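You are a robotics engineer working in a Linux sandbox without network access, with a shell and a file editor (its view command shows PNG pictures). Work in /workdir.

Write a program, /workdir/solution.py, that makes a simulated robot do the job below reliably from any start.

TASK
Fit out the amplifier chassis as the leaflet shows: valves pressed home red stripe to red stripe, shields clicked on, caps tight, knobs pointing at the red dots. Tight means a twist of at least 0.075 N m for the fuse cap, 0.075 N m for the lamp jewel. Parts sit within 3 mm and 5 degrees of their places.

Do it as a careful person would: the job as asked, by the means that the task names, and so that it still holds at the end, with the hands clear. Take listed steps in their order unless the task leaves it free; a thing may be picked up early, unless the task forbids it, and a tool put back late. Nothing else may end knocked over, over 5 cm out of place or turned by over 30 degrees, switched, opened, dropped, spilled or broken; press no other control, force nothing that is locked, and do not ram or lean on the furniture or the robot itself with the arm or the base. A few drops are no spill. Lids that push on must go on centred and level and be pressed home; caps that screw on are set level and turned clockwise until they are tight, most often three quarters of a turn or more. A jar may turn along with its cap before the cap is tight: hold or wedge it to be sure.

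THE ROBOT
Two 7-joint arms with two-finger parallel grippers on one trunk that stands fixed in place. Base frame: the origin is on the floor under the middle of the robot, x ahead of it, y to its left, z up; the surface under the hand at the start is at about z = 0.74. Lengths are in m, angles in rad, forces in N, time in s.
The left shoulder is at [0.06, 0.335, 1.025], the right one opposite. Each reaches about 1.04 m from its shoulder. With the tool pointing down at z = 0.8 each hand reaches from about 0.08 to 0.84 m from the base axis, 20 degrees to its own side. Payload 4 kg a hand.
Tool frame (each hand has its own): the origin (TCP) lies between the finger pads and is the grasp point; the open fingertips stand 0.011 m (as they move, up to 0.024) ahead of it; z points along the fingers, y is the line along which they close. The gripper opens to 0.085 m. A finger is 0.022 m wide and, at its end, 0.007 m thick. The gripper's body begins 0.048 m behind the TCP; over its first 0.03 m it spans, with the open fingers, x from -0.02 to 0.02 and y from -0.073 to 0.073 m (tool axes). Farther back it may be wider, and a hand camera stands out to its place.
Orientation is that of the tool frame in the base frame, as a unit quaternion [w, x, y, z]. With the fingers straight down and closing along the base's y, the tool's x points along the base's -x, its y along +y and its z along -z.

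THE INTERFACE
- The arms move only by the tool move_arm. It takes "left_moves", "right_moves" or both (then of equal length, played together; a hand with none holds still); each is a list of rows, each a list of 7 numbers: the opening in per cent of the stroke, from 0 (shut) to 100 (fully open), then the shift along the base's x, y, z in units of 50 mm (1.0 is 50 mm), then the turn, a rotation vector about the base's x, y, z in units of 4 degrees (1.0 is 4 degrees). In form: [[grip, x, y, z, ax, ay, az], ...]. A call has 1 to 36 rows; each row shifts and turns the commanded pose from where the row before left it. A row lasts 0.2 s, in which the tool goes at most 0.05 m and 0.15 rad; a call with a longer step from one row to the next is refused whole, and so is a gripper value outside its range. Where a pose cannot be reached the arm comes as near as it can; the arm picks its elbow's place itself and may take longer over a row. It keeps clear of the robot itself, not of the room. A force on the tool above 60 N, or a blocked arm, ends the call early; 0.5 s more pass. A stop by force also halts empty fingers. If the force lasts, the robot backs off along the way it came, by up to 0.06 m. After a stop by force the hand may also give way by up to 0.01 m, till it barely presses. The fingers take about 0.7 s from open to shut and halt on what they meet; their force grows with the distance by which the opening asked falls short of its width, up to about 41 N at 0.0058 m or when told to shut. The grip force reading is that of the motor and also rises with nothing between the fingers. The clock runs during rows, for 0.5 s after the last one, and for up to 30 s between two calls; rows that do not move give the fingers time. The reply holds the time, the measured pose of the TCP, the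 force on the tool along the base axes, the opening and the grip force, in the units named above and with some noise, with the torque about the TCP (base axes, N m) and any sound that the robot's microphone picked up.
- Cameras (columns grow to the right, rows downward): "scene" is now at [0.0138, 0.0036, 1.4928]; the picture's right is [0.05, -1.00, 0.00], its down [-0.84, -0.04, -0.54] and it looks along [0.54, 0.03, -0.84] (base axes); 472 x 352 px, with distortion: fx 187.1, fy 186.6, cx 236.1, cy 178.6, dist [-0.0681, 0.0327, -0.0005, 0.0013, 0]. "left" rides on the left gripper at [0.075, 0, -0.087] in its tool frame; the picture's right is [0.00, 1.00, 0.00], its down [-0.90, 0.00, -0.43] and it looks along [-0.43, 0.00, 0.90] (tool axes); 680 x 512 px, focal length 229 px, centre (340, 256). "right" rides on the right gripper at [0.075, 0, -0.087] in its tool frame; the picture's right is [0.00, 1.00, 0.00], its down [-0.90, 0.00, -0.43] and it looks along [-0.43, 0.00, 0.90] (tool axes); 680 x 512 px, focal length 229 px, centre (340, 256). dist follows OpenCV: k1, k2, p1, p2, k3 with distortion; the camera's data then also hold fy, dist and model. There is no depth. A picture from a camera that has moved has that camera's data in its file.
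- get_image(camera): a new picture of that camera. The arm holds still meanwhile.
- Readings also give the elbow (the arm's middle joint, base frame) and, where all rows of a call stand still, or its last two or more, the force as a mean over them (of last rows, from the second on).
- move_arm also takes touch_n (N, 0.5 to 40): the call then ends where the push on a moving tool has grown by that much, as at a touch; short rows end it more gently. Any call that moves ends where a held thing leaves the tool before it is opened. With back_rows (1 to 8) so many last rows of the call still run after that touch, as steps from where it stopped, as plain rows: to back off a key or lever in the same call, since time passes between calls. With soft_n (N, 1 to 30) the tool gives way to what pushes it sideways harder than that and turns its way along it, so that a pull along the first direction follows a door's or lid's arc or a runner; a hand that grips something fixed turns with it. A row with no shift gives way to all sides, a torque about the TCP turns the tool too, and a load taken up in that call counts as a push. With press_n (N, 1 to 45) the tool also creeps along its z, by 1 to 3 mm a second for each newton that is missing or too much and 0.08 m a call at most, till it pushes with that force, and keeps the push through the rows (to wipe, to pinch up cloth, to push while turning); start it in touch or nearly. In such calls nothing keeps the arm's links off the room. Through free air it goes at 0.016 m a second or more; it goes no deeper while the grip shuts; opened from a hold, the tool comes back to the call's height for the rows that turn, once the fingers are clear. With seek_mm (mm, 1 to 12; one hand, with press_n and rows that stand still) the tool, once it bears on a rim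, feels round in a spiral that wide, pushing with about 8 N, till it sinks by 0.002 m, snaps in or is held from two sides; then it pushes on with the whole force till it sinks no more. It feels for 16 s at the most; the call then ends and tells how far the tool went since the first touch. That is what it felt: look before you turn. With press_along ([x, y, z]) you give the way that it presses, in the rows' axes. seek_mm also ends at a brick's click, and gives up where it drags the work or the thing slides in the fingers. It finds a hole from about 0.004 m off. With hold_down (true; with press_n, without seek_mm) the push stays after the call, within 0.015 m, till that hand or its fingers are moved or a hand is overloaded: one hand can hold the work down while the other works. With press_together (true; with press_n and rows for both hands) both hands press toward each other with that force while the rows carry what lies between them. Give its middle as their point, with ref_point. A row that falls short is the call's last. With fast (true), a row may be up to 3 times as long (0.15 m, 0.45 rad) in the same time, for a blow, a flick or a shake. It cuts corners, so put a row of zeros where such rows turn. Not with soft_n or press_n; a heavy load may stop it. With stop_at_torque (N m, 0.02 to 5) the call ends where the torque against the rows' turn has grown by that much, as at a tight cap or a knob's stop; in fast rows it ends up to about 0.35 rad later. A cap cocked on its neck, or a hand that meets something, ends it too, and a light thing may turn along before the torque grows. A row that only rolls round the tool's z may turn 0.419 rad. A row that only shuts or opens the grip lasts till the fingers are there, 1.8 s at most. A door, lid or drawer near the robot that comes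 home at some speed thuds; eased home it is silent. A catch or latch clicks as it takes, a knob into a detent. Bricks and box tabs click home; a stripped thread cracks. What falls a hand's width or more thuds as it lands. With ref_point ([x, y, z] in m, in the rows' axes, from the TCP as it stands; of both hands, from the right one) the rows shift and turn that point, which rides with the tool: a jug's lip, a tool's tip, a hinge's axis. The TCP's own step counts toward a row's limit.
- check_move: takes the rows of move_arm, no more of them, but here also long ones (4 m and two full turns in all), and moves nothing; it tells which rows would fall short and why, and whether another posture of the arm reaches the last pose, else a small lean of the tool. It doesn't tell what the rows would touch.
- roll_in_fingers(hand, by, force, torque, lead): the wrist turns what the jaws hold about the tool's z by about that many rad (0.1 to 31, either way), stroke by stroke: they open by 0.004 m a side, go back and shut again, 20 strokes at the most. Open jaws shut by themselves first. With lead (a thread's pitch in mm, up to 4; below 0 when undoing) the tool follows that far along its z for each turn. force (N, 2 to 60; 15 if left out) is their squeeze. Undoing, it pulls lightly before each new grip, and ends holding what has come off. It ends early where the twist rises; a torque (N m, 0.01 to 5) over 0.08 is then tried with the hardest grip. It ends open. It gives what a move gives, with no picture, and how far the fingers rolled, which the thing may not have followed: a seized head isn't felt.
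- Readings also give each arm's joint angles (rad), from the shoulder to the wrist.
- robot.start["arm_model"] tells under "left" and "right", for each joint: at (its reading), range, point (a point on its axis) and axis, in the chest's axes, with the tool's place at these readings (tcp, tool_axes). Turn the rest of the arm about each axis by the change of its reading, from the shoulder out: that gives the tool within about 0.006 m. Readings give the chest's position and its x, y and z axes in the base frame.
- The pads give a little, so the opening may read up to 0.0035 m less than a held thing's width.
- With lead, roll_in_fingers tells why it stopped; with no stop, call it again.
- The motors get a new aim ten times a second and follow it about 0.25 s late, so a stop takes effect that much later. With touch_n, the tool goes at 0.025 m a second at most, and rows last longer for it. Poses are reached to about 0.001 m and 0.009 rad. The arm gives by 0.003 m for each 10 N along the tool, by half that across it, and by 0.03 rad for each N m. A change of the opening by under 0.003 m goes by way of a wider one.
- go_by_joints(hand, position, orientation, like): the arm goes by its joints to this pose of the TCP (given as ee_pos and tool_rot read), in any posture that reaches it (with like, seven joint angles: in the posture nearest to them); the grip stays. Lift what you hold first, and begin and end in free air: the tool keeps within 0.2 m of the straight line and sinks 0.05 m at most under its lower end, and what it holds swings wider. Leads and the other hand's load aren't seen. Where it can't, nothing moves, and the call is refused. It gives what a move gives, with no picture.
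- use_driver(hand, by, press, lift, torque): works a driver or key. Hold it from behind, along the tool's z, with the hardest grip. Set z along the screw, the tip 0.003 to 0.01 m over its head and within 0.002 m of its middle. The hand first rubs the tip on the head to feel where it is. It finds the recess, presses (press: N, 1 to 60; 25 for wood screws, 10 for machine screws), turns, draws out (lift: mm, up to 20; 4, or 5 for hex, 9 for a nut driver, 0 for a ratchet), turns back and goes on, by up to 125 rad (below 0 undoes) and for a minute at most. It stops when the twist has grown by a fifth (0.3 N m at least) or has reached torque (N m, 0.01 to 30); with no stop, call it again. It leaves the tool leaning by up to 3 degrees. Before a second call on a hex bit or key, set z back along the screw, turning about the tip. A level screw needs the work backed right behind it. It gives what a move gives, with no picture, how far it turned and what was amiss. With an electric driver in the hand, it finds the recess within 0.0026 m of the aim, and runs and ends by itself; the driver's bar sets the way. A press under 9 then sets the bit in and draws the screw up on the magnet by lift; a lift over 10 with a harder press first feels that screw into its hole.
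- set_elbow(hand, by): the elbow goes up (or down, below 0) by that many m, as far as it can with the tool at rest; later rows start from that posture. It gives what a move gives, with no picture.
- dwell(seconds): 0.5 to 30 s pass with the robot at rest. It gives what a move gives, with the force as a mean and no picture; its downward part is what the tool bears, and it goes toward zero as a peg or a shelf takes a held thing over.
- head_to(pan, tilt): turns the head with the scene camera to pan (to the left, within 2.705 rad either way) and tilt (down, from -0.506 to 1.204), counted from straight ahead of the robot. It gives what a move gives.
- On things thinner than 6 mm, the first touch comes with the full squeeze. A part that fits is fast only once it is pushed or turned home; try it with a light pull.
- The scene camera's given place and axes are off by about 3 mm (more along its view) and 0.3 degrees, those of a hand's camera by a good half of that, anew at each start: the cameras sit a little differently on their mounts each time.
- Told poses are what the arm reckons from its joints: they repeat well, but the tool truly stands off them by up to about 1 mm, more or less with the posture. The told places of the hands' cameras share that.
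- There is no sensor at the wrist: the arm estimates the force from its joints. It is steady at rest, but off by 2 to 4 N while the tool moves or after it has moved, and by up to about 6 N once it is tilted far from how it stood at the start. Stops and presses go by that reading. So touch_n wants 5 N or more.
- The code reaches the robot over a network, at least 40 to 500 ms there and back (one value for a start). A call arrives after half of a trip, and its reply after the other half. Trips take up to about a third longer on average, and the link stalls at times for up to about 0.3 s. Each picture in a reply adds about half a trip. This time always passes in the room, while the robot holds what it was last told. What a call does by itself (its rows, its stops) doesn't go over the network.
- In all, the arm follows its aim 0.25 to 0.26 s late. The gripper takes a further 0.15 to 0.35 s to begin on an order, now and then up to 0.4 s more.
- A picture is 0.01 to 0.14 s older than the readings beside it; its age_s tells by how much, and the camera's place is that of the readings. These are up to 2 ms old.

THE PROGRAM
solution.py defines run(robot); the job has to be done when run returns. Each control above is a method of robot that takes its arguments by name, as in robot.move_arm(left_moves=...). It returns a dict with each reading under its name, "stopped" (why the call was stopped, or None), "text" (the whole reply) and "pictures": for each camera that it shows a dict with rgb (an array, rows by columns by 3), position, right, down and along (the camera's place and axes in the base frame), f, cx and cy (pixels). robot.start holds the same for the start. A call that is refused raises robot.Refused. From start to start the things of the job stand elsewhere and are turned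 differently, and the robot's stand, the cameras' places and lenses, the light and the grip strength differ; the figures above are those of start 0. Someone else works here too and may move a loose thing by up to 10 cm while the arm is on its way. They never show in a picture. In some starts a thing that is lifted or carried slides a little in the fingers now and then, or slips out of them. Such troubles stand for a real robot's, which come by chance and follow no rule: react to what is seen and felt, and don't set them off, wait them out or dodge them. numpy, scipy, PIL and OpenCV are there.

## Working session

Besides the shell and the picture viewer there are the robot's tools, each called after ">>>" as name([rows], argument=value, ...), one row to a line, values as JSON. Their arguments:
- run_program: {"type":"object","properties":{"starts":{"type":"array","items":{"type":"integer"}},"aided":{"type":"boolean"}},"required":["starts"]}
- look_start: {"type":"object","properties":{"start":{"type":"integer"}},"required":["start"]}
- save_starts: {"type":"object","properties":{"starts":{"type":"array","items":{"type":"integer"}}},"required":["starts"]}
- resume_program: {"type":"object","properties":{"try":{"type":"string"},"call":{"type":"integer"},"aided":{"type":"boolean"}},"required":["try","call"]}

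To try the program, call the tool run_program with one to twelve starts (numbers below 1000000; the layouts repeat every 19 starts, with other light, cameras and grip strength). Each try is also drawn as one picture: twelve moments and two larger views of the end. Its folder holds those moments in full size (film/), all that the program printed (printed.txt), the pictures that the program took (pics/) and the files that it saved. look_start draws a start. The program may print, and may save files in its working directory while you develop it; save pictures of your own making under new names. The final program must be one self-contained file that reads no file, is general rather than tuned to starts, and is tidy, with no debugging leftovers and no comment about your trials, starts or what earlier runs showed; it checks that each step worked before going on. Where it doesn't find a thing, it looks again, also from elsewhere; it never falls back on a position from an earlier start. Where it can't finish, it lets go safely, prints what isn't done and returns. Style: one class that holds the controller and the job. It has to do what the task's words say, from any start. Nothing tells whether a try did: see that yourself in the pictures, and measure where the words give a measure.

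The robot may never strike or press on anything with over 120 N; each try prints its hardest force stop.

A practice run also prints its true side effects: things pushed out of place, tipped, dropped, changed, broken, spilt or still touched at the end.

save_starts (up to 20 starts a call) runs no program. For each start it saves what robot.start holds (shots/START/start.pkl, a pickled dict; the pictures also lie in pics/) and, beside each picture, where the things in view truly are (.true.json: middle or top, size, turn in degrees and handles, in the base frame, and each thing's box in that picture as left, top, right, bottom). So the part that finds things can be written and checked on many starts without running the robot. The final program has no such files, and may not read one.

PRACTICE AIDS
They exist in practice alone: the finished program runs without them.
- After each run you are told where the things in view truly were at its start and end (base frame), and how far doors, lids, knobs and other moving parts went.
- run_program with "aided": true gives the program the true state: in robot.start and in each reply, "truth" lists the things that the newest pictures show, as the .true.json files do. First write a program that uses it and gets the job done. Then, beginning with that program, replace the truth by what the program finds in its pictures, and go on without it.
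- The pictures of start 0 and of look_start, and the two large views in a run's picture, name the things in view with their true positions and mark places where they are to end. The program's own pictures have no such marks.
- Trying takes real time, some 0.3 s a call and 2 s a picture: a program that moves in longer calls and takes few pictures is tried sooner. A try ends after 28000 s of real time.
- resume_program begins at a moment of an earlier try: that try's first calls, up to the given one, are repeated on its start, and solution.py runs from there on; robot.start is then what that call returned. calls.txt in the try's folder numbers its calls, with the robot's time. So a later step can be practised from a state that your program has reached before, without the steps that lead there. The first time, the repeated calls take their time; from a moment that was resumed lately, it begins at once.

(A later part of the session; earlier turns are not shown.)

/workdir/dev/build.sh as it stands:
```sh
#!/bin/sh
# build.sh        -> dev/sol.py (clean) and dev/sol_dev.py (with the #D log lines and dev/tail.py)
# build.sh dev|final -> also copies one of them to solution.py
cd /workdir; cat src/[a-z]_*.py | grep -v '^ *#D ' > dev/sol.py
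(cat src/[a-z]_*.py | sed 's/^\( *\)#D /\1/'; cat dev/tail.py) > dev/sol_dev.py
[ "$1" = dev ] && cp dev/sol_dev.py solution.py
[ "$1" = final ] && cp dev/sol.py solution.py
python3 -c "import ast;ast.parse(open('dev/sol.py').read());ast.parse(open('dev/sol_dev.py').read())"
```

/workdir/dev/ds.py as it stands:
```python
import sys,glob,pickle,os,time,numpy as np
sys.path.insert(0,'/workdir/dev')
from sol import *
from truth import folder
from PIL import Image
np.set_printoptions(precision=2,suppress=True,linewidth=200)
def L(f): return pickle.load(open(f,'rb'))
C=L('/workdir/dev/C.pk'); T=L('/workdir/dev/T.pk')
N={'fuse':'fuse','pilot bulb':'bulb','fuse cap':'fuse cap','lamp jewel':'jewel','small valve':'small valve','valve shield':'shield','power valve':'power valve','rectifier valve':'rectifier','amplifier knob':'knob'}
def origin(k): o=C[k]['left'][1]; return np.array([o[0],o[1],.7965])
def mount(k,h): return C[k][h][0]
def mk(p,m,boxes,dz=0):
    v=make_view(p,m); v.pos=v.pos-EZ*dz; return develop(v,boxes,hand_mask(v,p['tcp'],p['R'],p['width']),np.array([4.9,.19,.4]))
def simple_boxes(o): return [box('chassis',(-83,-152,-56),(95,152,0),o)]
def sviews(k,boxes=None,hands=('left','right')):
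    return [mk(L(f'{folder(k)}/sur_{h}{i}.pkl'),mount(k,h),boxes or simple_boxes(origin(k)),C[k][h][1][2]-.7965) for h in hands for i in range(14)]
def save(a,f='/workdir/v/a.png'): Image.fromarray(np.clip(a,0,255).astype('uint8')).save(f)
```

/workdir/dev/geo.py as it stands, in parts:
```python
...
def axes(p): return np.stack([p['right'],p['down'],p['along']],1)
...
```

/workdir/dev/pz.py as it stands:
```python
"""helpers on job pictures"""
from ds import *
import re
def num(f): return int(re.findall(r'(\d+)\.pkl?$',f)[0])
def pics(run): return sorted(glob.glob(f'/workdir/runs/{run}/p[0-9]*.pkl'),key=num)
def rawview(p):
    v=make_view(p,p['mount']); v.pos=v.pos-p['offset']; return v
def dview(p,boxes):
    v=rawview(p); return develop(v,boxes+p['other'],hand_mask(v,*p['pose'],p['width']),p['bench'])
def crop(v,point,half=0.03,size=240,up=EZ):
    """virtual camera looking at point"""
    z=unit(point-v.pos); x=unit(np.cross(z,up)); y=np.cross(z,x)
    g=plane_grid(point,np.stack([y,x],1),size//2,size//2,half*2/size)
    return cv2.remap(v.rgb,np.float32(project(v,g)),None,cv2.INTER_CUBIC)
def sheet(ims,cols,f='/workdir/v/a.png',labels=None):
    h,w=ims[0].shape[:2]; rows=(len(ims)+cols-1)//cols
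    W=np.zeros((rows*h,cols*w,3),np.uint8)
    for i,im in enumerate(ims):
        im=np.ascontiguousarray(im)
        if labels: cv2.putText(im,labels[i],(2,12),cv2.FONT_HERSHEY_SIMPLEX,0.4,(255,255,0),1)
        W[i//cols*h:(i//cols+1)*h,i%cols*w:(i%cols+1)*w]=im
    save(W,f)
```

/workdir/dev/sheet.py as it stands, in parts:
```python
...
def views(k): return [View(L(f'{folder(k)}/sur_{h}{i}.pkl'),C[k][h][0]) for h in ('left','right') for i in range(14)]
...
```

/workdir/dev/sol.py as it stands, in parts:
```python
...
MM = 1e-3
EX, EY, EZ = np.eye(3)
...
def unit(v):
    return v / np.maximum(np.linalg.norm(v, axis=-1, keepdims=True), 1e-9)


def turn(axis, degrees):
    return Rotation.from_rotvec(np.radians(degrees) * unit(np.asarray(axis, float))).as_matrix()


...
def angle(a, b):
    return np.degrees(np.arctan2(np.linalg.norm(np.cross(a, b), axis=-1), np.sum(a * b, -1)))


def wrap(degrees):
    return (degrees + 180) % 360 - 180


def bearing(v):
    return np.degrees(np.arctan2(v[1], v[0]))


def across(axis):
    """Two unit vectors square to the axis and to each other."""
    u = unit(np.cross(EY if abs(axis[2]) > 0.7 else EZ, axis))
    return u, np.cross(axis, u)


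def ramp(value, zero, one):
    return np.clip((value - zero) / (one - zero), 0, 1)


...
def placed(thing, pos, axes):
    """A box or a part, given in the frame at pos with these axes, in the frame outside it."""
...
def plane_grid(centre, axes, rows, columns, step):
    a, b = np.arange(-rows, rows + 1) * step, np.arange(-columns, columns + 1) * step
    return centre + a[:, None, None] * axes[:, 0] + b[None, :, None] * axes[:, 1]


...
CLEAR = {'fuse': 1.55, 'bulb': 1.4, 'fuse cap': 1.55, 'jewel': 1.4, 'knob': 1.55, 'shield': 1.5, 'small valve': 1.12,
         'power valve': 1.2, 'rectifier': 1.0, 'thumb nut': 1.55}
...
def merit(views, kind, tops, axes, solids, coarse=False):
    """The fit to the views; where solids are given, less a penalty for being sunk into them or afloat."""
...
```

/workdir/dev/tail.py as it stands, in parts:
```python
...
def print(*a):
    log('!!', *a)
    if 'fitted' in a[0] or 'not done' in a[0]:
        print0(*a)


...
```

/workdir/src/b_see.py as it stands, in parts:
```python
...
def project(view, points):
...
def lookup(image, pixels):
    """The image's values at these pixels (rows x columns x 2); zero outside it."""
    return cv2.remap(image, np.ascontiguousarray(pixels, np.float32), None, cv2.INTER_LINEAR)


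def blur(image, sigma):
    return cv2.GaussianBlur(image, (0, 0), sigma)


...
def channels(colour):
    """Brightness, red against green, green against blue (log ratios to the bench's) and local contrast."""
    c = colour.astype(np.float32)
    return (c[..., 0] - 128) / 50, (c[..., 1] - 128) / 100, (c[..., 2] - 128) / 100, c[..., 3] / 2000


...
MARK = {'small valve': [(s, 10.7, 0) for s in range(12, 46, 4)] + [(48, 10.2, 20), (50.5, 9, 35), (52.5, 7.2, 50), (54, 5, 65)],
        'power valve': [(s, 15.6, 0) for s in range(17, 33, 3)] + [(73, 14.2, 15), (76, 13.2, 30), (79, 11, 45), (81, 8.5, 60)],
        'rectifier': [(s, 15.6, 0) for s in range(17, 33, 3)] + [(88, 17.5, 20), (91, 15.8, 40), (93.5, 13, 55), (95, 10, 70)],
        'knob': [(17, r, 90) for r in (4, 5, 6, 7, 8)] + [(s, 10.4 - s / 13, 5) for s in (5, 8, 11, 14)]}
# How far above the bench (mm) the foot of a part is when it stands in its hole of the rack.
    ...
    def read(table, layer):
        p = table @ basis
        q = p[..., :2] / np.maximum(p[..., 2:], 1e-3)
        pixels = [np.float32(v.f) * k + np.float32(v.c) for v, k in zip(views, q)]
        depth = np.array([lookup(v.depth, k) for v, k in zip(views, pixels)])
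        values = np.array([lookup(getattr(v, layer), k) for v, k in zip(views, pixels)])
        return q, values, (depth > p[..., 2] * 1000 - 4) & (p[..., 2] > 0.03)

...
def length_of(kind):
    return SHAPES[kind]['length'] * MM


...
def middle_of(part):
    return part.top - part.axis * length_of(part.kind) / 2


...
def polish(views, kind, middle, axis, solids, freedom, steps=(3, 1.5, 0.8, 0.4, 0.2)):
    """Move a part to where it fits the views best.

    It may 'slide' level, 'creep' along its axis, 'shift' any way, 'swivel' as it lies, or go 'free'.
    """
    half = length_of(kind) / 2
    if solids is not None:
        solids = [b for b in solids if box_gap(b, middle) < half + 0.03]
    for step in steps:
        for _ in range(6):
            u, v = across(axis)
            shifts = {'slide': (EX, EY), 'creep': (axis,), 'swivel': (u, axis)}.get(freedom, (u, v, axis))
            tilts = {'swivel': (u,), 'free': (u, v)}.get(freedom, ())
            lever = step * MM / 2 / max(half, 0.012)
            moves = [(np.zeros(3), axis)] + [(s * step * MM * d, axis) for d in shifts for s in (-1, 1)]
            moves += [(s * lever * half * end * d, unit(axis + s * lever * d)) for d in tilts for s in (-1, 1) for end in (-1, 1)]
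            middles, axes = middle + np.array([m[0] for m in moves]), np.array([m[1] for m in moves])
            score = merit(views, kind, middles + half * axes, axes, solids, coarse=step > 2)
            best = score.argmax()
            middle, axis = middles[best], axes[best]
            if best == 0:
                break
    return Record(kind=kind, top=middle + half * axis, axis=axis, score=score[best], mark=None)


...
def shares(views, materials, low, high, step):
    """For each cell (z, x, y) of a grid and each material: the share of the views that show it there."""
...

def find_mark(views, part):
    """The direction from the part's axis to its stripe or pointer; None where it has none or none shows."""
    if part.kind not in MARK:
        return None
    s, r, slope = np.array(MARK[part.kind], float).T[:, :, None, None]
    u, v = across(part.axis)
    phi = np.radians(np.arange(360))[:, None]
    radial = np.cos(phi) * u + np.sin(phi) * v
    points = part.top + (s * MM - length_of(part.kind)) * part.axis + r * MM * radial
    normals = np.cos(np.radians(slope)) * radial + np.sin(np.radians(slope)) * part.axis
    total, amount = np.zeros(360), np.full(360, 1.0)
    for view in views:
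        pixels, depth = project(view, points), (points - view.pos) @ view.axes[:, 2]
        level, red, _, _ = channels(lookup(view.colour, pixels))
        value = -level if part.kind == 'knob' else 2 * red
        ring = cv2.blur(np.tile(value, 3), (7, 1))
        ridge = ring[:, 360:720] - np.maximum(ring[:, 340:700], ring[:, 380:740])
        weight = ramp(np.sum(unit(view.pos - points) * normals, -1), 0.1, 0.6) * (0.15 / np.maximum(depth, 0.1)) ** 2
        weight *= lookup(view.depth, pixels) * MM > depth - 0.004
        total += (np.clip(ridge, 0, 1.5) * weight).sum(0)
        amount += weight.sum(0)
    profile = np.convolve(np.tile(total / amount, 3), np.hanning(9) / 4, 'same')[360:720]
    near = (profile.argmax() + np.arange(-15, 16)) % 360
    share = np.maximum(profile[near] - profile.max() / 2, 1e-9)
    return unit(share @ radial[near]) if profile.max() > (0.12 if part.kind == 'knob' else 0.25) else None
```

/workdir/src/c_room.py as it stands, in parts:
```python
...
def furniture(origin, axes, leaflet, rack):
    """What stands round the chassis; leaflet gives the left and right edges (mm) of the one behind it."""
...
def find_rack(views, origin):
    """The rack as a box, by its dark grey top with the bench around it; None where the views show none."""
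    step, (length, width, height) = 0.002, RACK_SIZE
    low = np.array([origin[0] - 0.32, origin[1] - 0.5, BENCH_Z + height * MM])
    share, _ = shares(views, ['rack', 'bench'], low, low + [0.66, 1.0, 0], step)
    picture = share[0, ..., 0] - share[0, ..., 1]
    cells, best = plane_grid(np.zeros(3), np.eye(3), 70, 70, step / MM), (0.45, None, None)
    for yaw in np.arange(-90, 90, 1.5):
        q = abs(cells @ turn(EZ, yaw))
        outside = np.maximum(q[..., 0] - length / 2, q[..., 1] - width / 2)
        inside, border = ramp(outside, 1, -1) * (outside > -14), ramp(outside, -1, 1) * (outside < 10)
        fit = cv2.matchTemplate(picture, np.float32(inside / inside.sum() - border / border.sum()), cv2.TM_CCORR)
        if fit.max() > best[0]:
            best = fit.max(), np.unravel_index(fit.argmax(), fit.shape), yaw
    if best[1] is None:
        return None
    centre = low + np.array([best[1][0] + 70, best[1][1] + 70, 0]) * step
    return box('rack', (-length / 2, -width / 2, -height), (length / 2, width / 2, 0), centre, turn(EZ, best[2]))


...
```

View /workdir/v/a.png

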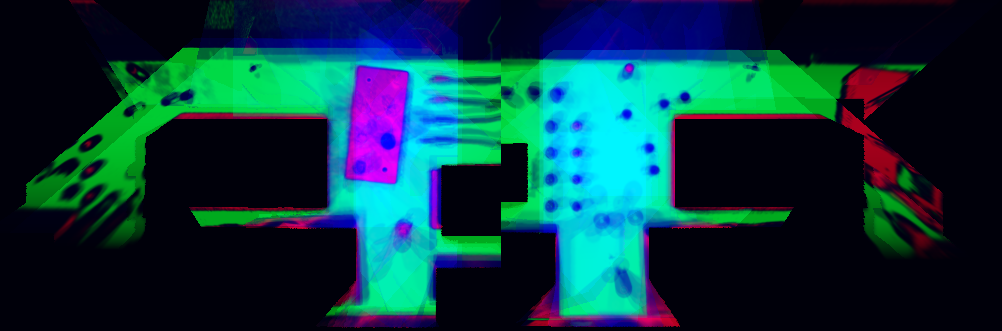

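```bash
cd /workdir; export OMP_NUM_THREADS=1; python3 - <<'E'
import re
s=open('src/c_room.py').read()
s=s.replace("""    share, _ = shares(views, ['rack', 'bench'], low, low + [0.66, 1.0, 0], step)
    picture = share[0, ..., 0] - share[0, ..., 1]
    cells, best = plane_grid(np.zeros(3), np.eye(3), 70, 70, step / MM), (0.45, None, None)""","""    share, amount = shares(views, ['rack', 'bench'], low, low + [0.66, 1.0, 0], step)
    picture = share[0, ..., 0] - np.maximum(share[0, ..., 1], ramp(amount[0], 2.5, 1))
    cells, best = plane_grid(np.zeros(3), np.eye(3), 70, 70, step / MM), (0.8, None, None)""")
open('src/c_room.py','w').write(s)
s=open('src/b_see.py').read()
i=s.index('def find_mark(')
s=s[:i]+'''def read_mark(view, part, radial, offsets):
    """How strongly the mark's points show, and how well they can be seen, if it lay in these directions (columns)."""
    s, r, slope = np.array(MARK[part.kind], float).T[:, :, None, None]
    points = part.top + (s * MM - length_of(part.kind)) * part.axis + r * MM * radial + offsets
    normals = np.cos(np.radians(slope)) * radial + np.sin(np.radians(slope)) * part.axis
    pixels, depth = project(view, points), (points - view.pos) @ view.axes[:, 2]
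    level, red, _, _ = channels(lookup(view.colour, pixels))
    weight = ramp(np.sum(unit(view.pos - points) * normals, -1), 0.1, 0.6) * (0.15 / np.maximum(depth, 0.1)) ** 2
    return -level if part.kind == 'knob' else 2 * red, weight * (lookup(view.depth, pixels) * MM > depth - 0.004)


def spot_mark(views, part):
    """The rough direction from the part's axis to its stripe or pointer; None where none shows."""
    u, v = across(part.axis)
    phi = np.radians(np.arange(360))[:, None]
    radial = np.cos(phi) * u + np.sin(phi) * v
    total, amount = np.zeros(360), np.full(360, 1.0)
    for view in views:
        value, weight = read_mark(view, part, radial, 0)
        weight *= np.array(MARK[part.kind])[:, 1:2] > 3.5
        ring = cv2.blur(np.tile(value, 3), (7, 1))
        ridge = ring[:, 360:720] - np.maximum(ring[:, 340:700], ring[:, 380:740])
        total += (np.clip(ridge, 0, 1.5) * weight).sum(0)
        amount += weight.sum(0)
    profile = np.convolve(np.tile(total / amount, 3), np.hanning(15) / 7, 'same')[360:720]
    return radial[profile.argmax()] if profile.max() > (0.1 if part.kind == 'knob' else 0.2) else None


def trace_mark(view, part, mark):
    """By how many degrees one view shows the mark to lie off this direction, and the weight (1/degrees^2) of that."""
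    side, offsets = np.cross(part.axis, mark), np.linspace(-3.5, 3.5, 29)
    value, weight = read_mark(view, part, mark, offsets[:, None] * MM * side)
    ridge = value - np.maximum(value[:, :4].min(1), value[:, -4:].min(1))[:, None]
    height = ridge[:, 4:-4].max(1)
    share = np.maximum(ridge - 0.5 * height[:, None], 1e-9) ** 2 * (abs(offsets) < 3.1)
    aside = share @ offsets / share.sum(1)
    weight = weight[:, 6:-6].min(1) * ramp(height, 0.1, 0.5) / 0.25 ** 2
    slant = np.tan(np.radians(90 - angle(view.pos - middle_of(part), side)))
    shift = 2 if part.kind == 'knob' else np.hypot(0.15, 0.7 * slant)
    terms = np.column_stack([np.radians(np.array(MARK[part.kind])[:, 1]), np.ones(len(aside))])
    trusted = weight
    for _ in range(3):
        spread = np.linalg.inv(terms.T * trusted @ terms + np.diag([1e-3, shift ** -2]))
        fit = spread @ (terms.T * trusted @ aside)
        trusted = weight / (1 + ((aside - terms @ fit) / 0.4) ** 2)
    return fit[0], 1 / spread[0, 0]


def refine_mark(sights, mark):
    """The mark's direction from these (view, part as it shows there), and how far off (degrees) that may be."""
    for _ in range(2):
        turns, weights = np.array([trace_mark(view, part, mark) for view, part in sights]).T
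        mark = turn(sights[0][1].axis, turns @ weights / weights.sum()) @ mark
    return mark, weights.sum() ** -0.5


def find_mark(views, part):
    """The direction from the part's axis to its stripe or pointer; None where it has none or none shows."""
    mark = spot_mark(views, part) if part.kind in MARK and views else None
    if mark is None:
        return None
    sights = [(view, polish([view], part.kind, middle_of(part), part.axis, None, 'sidle', (0.25, 0.1))) for view in views]
    return refine_mark(sights, mark)[0]
'''
s=s.replace("""    It may 'slide' level, 'creep' along its axis, 'shift' any way, 'swivel' as it lies, or go 'free'.
""","""    It may 'slide' level, 'creep' along its axis, 'sidle' across it, 'shift' any way, 'swivel' as it lies, or go 'free'.
""")
s=s.replace("""            shifts = {'slide': (EX, EY), 'creep': (axis,), 'swivel': (u, axis)}.get(freedom, (u, v, axis))
""","""            shifts = {'slide': (EX, EY), 'creep': (axis,), 'sidle': (u, v), 'swivel': (u, axis)}.get(freedom, (u, v, axis))
""")
s=s.replace("""'knob': [(17, r, 90) for r in (4, 5, 6, 7, 8)] + [(s, 10.4 - s / 13, 5) for s in (5, 8, 11, 14)]}""","""'knob': [(17, r, 90) for r in np.arange(1.2, 8.5, 0.8)]}""")
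open('src/b_see.py','w').write(s)
E
sh dev/build.sh; cd dev; cat > m2.py <<'E'
from pz import *
# cache cropped developed views for marked parts
out=L('../v/m1.pk'); res=[]; cache={}
for o in out:
    key=(o['run'],o['n'])
    if key not in cache:
        st=L(sorted(glob.glob(f"../runs/{o['run']}/survey_*.pk"),key=num)[0]); boxes=furniture(st['origin'],st['axes'],[214,-206],st['rack'])
        p=L(f"../runs/{o['run']}/p{o['n']}.pkl"); cache={key:(dview(p,boxes),p)}
    v,p=cache[key]
    x,y=project(v,o['c']).astype(int); x0,y0=max(x-110,0),max(y-110,0); w=np.s_[y0:y+110,x0:x+110]
    c=Record(pos=v.pos,axes=v.axes,dist=None,f=v.f,c=v.c-[x0,y0],rgb=v.rgb[w].copy(),colour=v.colour[w].copy(),edges=v.edges[w].copy(),depth=v.depth[w].copy())
    res.append(dict(o,view=c,pose=p['pose'],heldrec=p['held']))
pickle.dump(res,open('../v/m2.pk','wb'))
E
python3 m2.py; cat > m3.py <<'E'
from pz import *
out=L('../v/m2.pk'); rng=np.random.default_rng(0)
for o in out:
    v=o['view']; kind=o['kind']
    part=Record(kind=kind,top=o['c']+EZ*length_of(kind)/2+rng.normal(0,.0003,3),axis=EZ)
    m0=turn(EZ,o['yaw']+rng.normal(0,4))@EX
    seen=polish([v],kind,middle_of(part),EZ,None,'sidle',(0.25,0.1))
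    m,sg=refine_mark([(v,seen)],m0); o['err']=wrap(bearing(m)-o['yaw']); o['sg']=sg
for kind in MARK:
    print(kind)
    for e0,e1 in ((0,50),(50,70),(70,90)):
        s=''
        for a0,a1 in ((0,20),(20,45),(45,100),(100,150),(150,181)):
            S=[o for o in out if o['kind']==kind and e0<=o['el']<e1 and a0<=abs(o['az'])<a1 and o['tr']>0.5 and not o['held']]
            E=np.array([o['err']*np.sign(o['az']) for o in S])
            s+=f' | {len(E):3d} '+(f"med{np.median(E):5.1f} mad{np.median(abs(E-np.median(E)))*1.48:4.1f} p90{np.percentile(abs(E),90):5.1f} sg{np.median([o['sg'] for o in S]):5.1f}" if len(E) else ' '*33)
        print(' el',e0,s)
    z=np.array([o['err']/np.hypot(o['sg'],.3) for o in out if o['kind']==kind and o['tr']>0.5 and not o['held']]); print('  z rms',z.std(),'max',np.sort(abs(z))[-4:])
pickle.dump([{k:v for k,v in o.items() if k!='view'} for o in out],open('../v/m3.pk','wb'))
E
time python3 m3.py
```

```text
small valve
 el 0  |  21 med  0.5 mad 1.0 p90  2.4 sg  1.0 |  15 med  0.6 mad 2.5 p90  4.9 sg  1.3 |  76 med -3.3 mad 6.6 p90 16.9 sg  3.5 |  21 med -1.1 mad 5.3 p90  7.2 sg  6.1 |  18 med  4.0 mad 5.1 p90 10.2 sg  7.5
 el 50  |  14 med  0.5 mad 1.2 p90  2.7 sg  1.0 |  11 med -1.7 mad 1.7 p90  3.7 sg  1.4 |  53 med -0.3 mad 3.5 p90  8.2 sg  2.2 |  23 med -0.9 mad 4.0 p90 12.6 sg  2.5 |  20 med  0.5 mad 2.7 p90  3.4 sg  2.4
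 el 70  |   3 med -0.2 mad 1.9 p90  1.5 sg  1.2 |  10 med  0.8 mad 1.2 p90  3.0 sg  1.3 |  16 med -0.7 mad 6.4 p90  9.6 sg  1.6 |  16 med  1.1 mad 2.3 p90  5.6 sg  1.5 |   6 med  0.1 mad 1.6 p90  1.8 sg  1.8
  z rms 2.0879736114400202 max [ 6.15  6.31  7.29 10.09]
power valve
 el 0  |   8 med -0.5 mad 0.6 p90  1.6 sg  0.8 |  16 med -1.2 mad 1.4 p90  2.8 sg  1.2 |  24 med -2.4 mad 3.5 p90  8.6 sg  3.5 |  17 med  3.1 mad 6.5 p90  8.6 sg  3.9 |   8 med -0.6 mad 2.4 p90  4.1 sg  5.3
 el 50  |   8 med  0.1 mad 0.5 p90  1.6 sg  0.8 |   6 med  0.8 mad 2.1 p90  2.8 sg  1.0 |  28 med  0.9 mad 5.0 p90  6.6 sg  1.7 |  20 med  2.3 mad 1.9 p90  3.6 sg  2.0 |   4 med -0.1 mad 3.1 p90  3.5 sg  1.8
 el 70  |   1 med  0.1 mad 0.0 p90  0.1 sg  0.9 |   4 med  2.6 mad 5.2 p90 10.2 sg  1.0 |   8 med -3.1 mad 4.6 p90  6.4 sg  1.5 |  17 med -0.3 mad 3.6 p90  5.7 sg  1.1 |   6 med  0.3 mad 1.5 p90  1.8 sg  1.0
  z rms 2.235966540027701 max [ 6.03  7.13  7.75 11.31]
rectifier
 el 0  |   6 med -0.7 mad 1.8 p90  2.3 sg  0.7 |   3 med -0.7 mad 0.5 p90  1.5 sg  1.2 |  11 med -4.0 mad 5.2 p90 11.2 sg  2.9 |   5 med  0.9 mad 6.9 p90 15.2 sg 31.6 |   1 med  1.0 mad 0.0 p90  1.0 sg  1.8
 el 50  |   3 med -1.8 mad 0.2 p90  1.9 sg  0.7 |   0                                   |   6 med -2.2 mad 3.1 p90  4.3 sg  1.3 |   2 med -9.5 mad 5.0 p90 12.2 sg  1.7 |   4 med  1.8 mad 1.1 p90  2.6 sg  1.2
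 el 70  |   2 med -0.2 mad 0.2 p90  0.3 sg  0.8 |   0                                   |   0                                   |  12 med -2.0 mad 4.9 p90  6.6 sg  1.0 |   2 med  0.3 mad 0.0 p90  0.3 sg  0.9
  z rms 2.656300945938057 max [5.52 5.88 6.07 6.97]
knob
 el 0  |   7 med  0.1 mad 0.7 p90  1.2 sg  1.7 |   7 med  0.8 mad 0.6 p90  1.3 sg  1.6 |  23 med -0.0 mad 1.0 p90  1.5 sg  1.8 |  16 med  0.3 mad 0.8 p90  1.1 sg  2.0 |   8 med -0.1 mad 0.1 p90  0.4 sg  1.7
 el 50  |  19 med  0.1 mad 0.4 p90  0.6 sg  2.1 |  16 med  0.3 mad 0.5 p90  0.9 sg  2.1 |  22 med  0.1 mad 0.5 p90  0.5 sg  1.8 |  23 med -0.0 mad 0.5 p90  0.8 sg  1.4 |   8 med -0.1 mad 0.5 p90  0.6 sg  2.1
 el 70  |   4 med -0.4 mad 0.1 p90  0.4 sg  1.6 |   1 med  0.4 mad 0.0 p90  0.4 sg  1.3 |   7 med  0.3 mad 0.3 p90  0.5 sg  1.5 |  11 med -0.0 mad 0.3 p90  0.3 sg  1.5 |  16 med -0.1 mad 0.3 p90  0.5 sg  1.5
  z rms 0.3188626192652625 max [0.86 0.87 1.04 1.33]
real	0m4.218s
user	0m3.760s
sys	0m0.298s
```

```bash
cd /workdir; export OMP_NUM_THREADS=1; python3 - <<'E'
s=open('src/b_see.py').read()
s=s.replace("""            shifts = {'slide': (EX, EY), 'creep': (axis,), 'sidle': (u, v), 'swivel': (u, axis)}.get(freedom, (u, v, axis))
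""","""            sideways = unit(np.cross(axis, middle - views[0].pos))
            shifts = {'slide': (EX, EY), 'creep': (axis,), 'sidle': (sideways,), 'swivel': (u, axis)}.get(freedom, (u, v, axis))
""")
s=s.replace("'sidle' across it,","'sidle' across the first view,")
open('src/b_see.py','w').write(s)
E
sh dev/build.sh; cd dev; sed -i 's/rng.normal(0,.0003,3)/rng.normal(0,.0001,3)/' m3.py; python3 m3.py | head -15
```

```text
small valve
 el 0  |  21 med  0.5 mad 0.9 p90  2.2 sg  0.9 |  15 med  0.9 mad 2.5 p90  3.9 sg  1.3 |  76 med -2.0 mad 6.7 p90 16.7 sg  3.4 |  21 med -0.6 mad 3.8 p90 10.6 sg  5.7 |  18 med  4.3 mad 6.1 p90  9.8 sg 19.7
 el 50  |  14 med  0.5 mad 1.2 p90  2.3 sg  1.0 |  11 med -1.6 mad 2.5 p90  8.4 sg  1.3 |  53 med -1.6 mad 3.0 p90  6.9 sg  2.2 |  23 med  1.2 mad 5.8 p90 15.0 sg  2.5 |  20 med  0.6 mad 1.9 p90  3.6 sg  2.5
 el 70  |   3 med -3.2 mad 3.0 p90  4.9 sg  1.2 |  10 med  1.1 mad 1.8 p90  3.9 sg  1.3 |  16 med -1.6 mad 4.4 p90  9.1 sg  1.6 |  16 med -0.3 mad 3.3 p90  6.5 sg  1.5 |   6 med -0.4 mad 1.9 p90  4.0 sg  1.8
  z rms 2.2204837647406435 max [ 7.    7.66  8.55 10.05]
power valve
 el 0  |   8 med -0.4 mad 0.4 p90  1.9 sg  0.8 |  16 med -0.9 mad 1.9 p90  3.8 sg  1.2 |  24 med -4.5 mad 6.6 p90 10.5 sg  3.8 |  17 med -1.7 mad 4.1 p90  8.7 sg  3.8 |   8 med -0.6 mad 3.3 p90  5.0 sg  5.3
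 el 50  |   8 med -0.1 mad 0.5 p90  1.4 sg  0.8 |   6 med  0.3 mad 1.2 p90  2.1 sg  1.0 |  28 med -0.6 mad 5.4 p90  7.9 sg  1.7 |  20 med -0.9 mad 3.8 p90  4.9 sg  2.0 |   4 med -1.7 mad 0.6 p90  4.1 sg  1.8
 el 70  |   1 med -1.1 mad 0.0 p90  1.1 sg  0.9 |   4 med  4.8 mad 1.2 p90  5.8 sg  0.9 |   8 med -4.7 mad 3.1 p90  6.6 sg  1.4 |  17 med -0.2 mad 3.8 p90  4.1 sg  1.1 |   6 med  0.1 mad 1.3 p90  1.7 sg  1.0
  z rms 2.133317510285521 max [5.07 6.34 8.59 9.52]
rectifier
 el 0  |   6 med -0.6 mad 1.7 p90  2.4 sg  0.7 |   3 med -1.5 mad 0.6 p90  1.8 sg  1.2 |  11 med -4.6 mad 4.1 p90 10.5 sg  2.6 |   5 med  0.9 mad 8.2 p90  9.5 sg 31.6 |   1 med  0.1 mad 0.0 p90  0.1 sg  1.8
 el 50  |   3 med -0.9 mad 0.9 p90  4.4 sg  0.8 |   0                                   |   6 med -0.6 mad 3.0 p90  3.8 sg  1.3 |   2 med -2.4 mad 1.6 p90  3.3 sg  1.7 |   4 med  1.4 mad 2.3 p90  3.4 sg  1.2
 el 70  |   2 med -0.0 mad 0.1 p90  0.1 sg  0.8 |   0                                   |   0                                   |  12 med -1.7 mad 5.8 p90  6.8 sg  1.0 |   2 med  0.5 mad 0.0 p90  0.5 sg  0.9
  z rms 2.6809045814959105 max [5.92 5.98 6.07 6.33]
```

```bash
cd /workdir; export OMP_NUM_THREADS=1; python3 - <<'E'
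s=open('src/b_see.py').read()
s=s.replace("""    slant = np.tan(np.radians(90 - angle(view.pos - middle_of(part), side)))
    shift = 2 if part.kind == 'knob' else np.hypot(0.15, 0.7 * slant)
""","""    askew = unit(np.cross(part.axis, view.pos - middle_of(part))) @ mark
    shift = 2 if part.kind == 'knob' else np.hypot(0.15, 1.2 * askew)
""")
open('src/b_see.py','w').write(s)
E
sh dev/build.sh; cd dev; cat > m4.py <<'E'
from pz import *
import sol
out=L('../v/m2.pk')
# fit the stripe's radial offset per point: use views from the side, joint positions from all views of the same resting part
groups={}
for o in out:
    if o['kind']!='knob' and not o['held'] and o['tr']>0.5: groups.setdefault((o['run'],o['kind'],tuple(o['c']),o['yaw']),[]).append(o)
rows={}
for (run,kind,c,yaw),G in groups.items():
    if len(G)<3: continue
    part=polish([o['view'] for o in G],kind,np.array(c),EZ,None,'shift',(0.8,0.4,0.2,0.1))
    rows.setdefault(kind,[]).append((part,G,yaw,c))
for kind in rows:
    print(kind,'dz',np.median([(middle_of(p)-c)[2]*1000 for p,G,y,c in rows[kind]]),len(rows[kind]))
    base=np.array(MARK[kind],float)
    for j in range(len(base)):
        best=[]
        for dr in np.arange(-1.5,2.01,0.25):
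            tot=0;W=0
            sl=np.radians(base[j,2]); sol.MARK[kind]=[(base[j,0]+dr*np.sin(sl),base[j,1]+dr*np.cos(sl),base[j,2])]
            for part,G,yaw,c in rows[kind]:
                for o in G:
                    if 45<abs(o['az'])<130:
                        val,w=read_mark(o['view'],part,(turn(EZ,yaw)@EX)[None],0)
                        w2=(w>0); tot+=(val*1).sum(); W+=1
            best.append(tot/W)
        print('  ',base[j],np.arange(-1.5,2.01,0.25)[np.argmax(best)],f'{max(best):.2f}')
    sol.MARK[kind]=base
E
python3 m4.py
```

```text
small valve dz 0.14999999999998348 24
   [12.  10.7  0. ] 0.0 0.20
   [16.  10.7  0. ] 0.0 0.23
   [20.  10.7  0. ] 0.0 0.27
   [24.  10.7  0. ] 0.0 0.31
   [28.  10.7  0. ] 0.0 0.35
   [32.  10.7  0. ] 0.0 0.41
   [36.  10.7  0. ] 0.0 0.45
   [40.  10.7  0. ] 0.0 0.51
   [44.  10.7  0. ] 0.0 0.65
   [48.  10.2 20. ] 0.0 1.08
   [50.5  9.  35. ] 0.0 1.25
   [52.5  7.2 50. ] 0.0 1.05
   [54.  5. 65.] 0.0 0.95
rectifier dz 0.09999999999998899 5
   [17.  15.6  0. ] -0.25 0.20
   [20.  15.6  0. ] 0.0 0.19
   [23.  15.6  0. ] 0.0 0.13
   [26.  15.6  0. ] 0.25 0.06
   [29.  15.6  0. ] 0.0 -0.00
   [32.  15.6  0. ] -0.25 0.01
   [88.  17.5 20. ] -0.25 1.13
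   [91.  15.8 40. ] 0.75 1.24
   [93.5 13.  55. ] 0.75 0.98
   [95. 10. 70.] 0.75 0.90
power valve dz 1.0999999999999899 15
   [17.  15.6  0. ] 0.0 0.09
   [20.  15.6  0. ] 0.0 0.12
   [23.  15.6  0. ] 0.0 0.16
   [26.  15.6  0. ] 0.0 0.20
   [29.  15.6  0. ] 0.0 0.31
   [32.  15.6  0. ] -0.25 0.39
   [73.  14.2 15. ] 0.0 0.92
   [76.  13.2 30. ] -0.25 1.43
   [79. 11. 45.] -0.25 1.28
   [81.   8.5 60. ] -0.75 1.07
```

```bash
cd /workdir/dev; export OMP_NUM_THREADS=1; cat > m5.py <<'E'
from pz import *
res=[]
for run in ('015_start0','015_start4','015_start5'):
    st=L(sorted(glob.glob(f"../runs/{run}/survey_*.pk"),key=num)[0]); boxes=furniture(st['origin'],st['axes'],[214,-206],st['rack'])
    for f in pics(run):
        p=L(f)
        if not p['held']: continue
        part=placed(p['held'],*p['pose']); v=dview(p,boxes)
        Tt=[t for t in p['truth'] if N.get(t['name'])==part.kind and np.linalg.norm(t['centre']-middle_of(part))<0.02]
        if not Tt: continue
        t=Tt[0]; true=(middle_of(part)-t['centre'])@part.axis*1000
        ds=np.arange(-4,10.1,1.0)
        tops=part.top-np.outer(ds,part.axis)/1000
        sc=merit([v],part.kind,tops,np.tile(part.axis,(len(ds),1)),None)/CLEAR[part.kind]
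        s=f'{run[-1]}:{num(f):4d} {part.kind:12s} true {true:5.1f} best {ds[sc.argmax()]:4.0f} '+' '.join(f'{x*100:3.0f}' for x in sc)
        if part.mark is not None and t['tilt']<5:
            yaw=t['yaw']+(90 if part.kind=='knob' else -90)
            m,sg=refine_mark([(v,part)],part.mark)
            s+=f' | az {wrap(bearing(v.pos-part.top)-yaw):4.0f} before {wrap(bearing(part.mark)-yaw):5.1f} after {wrap(bearing(m)-yaw):5.1f} sg {sg:.1f}'
        res.append(s)
print('\n'.join(sorted(res,key=lambda s:s[7:19])))
E
python3 m5.py
```

```text
0: 147 bulb         true   0.2 best    0  12  11  19  37  48  41  22   6   1   1   5  10  17  18  16
4: 147 bulb         true   0.9 best    2  -3  -0   3   7  15  24  25  21  16  12  11  10  13  15  15
5: 145 bulb         true  -0.0 best    0  20  23  26  39  43  33  22   7   3   3  12  17  19  17  17
0: 469 fuse         true  -0.0 best    9   3   9  17  15  17  16   7   4   3   8   8  10  12  19  18
5: 520 fuse         true  -1.5 best   -1   8   9  17  24  22  12   4   2   1   3   5   9   3   0  -0
5: 621 fuse         true  -0.2 best   -1   9  12  13  21  19   9   5   2   5   7   7   9  11  10   7
0: 549 fuse cap     true  -0.3 best    0  29  35  44  52  53  42  24  17  21  21  17  20  20  21  19
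5: 693 fuse cap     true  -0.2 best    1  16  15  20  36  64  68  45  27  18  15   8   3   5   8   9
0: 503 jewel        true   0.0 best    1  13  16  19  33  57  57  45  33  24  21  21  19  17  21  24
5: 656 jewel        true  -0.5 best    1  14  14  22  30  43  44  36  26  17  15  13  14  16  21  25
0:1133 knob         true  -0.2 best   -1   8  23  37  46  42  26  10  -1  -4  -6  -7  -5  -4  -1   2 | az  -39 before  -5.9 after   1.8 sg 2.0
0:1203 knob         true  -0.2 best   -1  13  21  38  48  41  23  11   3  -1  -3  -1  -1  -1  -2   0 | az   11 before   6.9 after  -0.5 sg 1.7
0:1264 knob         true  -1.3 best   -4  30  26  23  18  14  12  12  15  14  14  12  14  18  18  15 | az -162 before   2.7 after   0.9 sg 2.4
5:1300 knob         true   0.4 best    0  13  10  15  31  53  42  22   9  -0  -1  -4  -6  -4  -2  -0 | az  -36 before  -5.7 after   0.1 sg 1.6
5:1372 knob         true   0.3 best   -1  -2   7  22  30  26  13   0  -6  -4  -3  -4  -4  -2  -0  -2 | az   -6 before   2.1 after   1.5 sg 1.6
5:1404 knob         true   0.3 best   -1   2   6  20  38  36  22   9   2  -3  -6  -6  -2   2   0   2 | az  -23 before  -4.9 after   1.3 sg 1.8
5:1470 knob         true  -0.4 best    0   1   3  13  26  33  25   9  -1  -7  -9  -9  -7  -7  -8  -8 | az   24 before  -1.9 after   0.3 sg 1.6
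0: 953 power valve  true   0.6 best   -1  56  64  62  66  65  51  49  51  49  46  43  39  36  34  36 | az   -4 before   1.2 after   1.1 sg 0.9
0: 990 power valve  true   0.3 best   -1  61  64  62  69  55  39  40  48  51  51  45  38  33  32  32 | az    2 before   1.1 after  -1.1 sg 0.7
5: 979 power valve  true   0.7 best   -4  63  62  58  57  54  42  40  40  37  33  34  40  39  39  36 | az  -71 before   0.2 after  -4.6 sg 7.4
5:1037 power valve  true   0.7 best    2  45  54  55  59  62  64  66  56  58  56  54  49  46  43  39 | az  -77 before  -0.0 after  -7.8 sg 7.6
5:1130 power valve  true  -4.8 best    5  30  34  33  30  26  26  27  31  36  43  42  39  39  36  35 | az  -22 before  15.3 after  -2.6 sg 1.9
0:1064 rectifier    true   0.2 best    0  46  49  49  56  73  68  53  52  45  41  37  37  38  39  39 | az   61 before  -2.2 after  -4.1 sg 3.6
5:1247 rectifier    true  -0.5 best   -1  56  60  68  78  67  58  50  39  36  36  39  37  40  43  46 | az   64 before  -0.6 after   0.2 sg 3.7
0: 848 shield       true  -2.4 best   -4  77  77  61  48  43  41  38  34  38  42  43  38  34  33  32
0: 882 shield       true  -0.3 best    0  32  38  52  69  73  60  50  43  38  35  30  31  36  37  36
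0: 916 shield       true  -0.1 best   -2  44  61  73  73  59  48  43  40  37  33  37  43  41  37  33
5: 874 shield       true  -0.3 best   -1  41  46  61  78  76  58  50  44  41  38  40  44  46  43  39
5: 908 shield       true  -0.2 best    0  37  45  53  63  64  53  47  38  33  30  28  34  40  35  30
5: 942 shield       true  -0.7 best    0  36  41  50  62  73  65  52  46  40  39  35  31  36  39  38
0: 586 small valve  true  -0.5 best   -2  38  46  51  49  46  44  42  44  45  40  34  30  33  34  36 | az   37 before  -3.0 after   6.4 sg 1.8
0: 647 small valve  true  -0.6 best   -1  23  31  44  49  46  35  29  30  34  32  31  26  24  25  21 | az  -12 before  -1.1 after  -2.8 sg 1.3
0: 684 small valve  true  -0.9 best    1  35  42  46  49  53  57  50  50  54  53  53  49  45  39  37 | az  -56 before   0.8 after   2.6 sg 3.6
0: 775 small valve  true  -3.4 best    1  44  52  50  45  51  53  52  44  38  42  41  38  38  39  32 | az  -65 before  -7.3 after  18.8 sg 8.6
5: 731 small valve  true  -2.7 best   -3  35  46  40  36  37  35  35  35  30  30  38  38  38  34  30 | az   15 before  -2.9 after   1.9 sg 1.4
5: 794 small valve  true  -0.7 best    2  29  30  36  43  47  52  53  49  46  46  47  48  39  41  37 | az  -69 before  -1.9 after -13.5 sg 3.1
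5: 838 small valve  true  -3.9 best    8  40  52  54  45  39  42  40  37  41  40  44  47  55  53  49 | az   50 before  -7.8 after  12.3 sg 2.9
```

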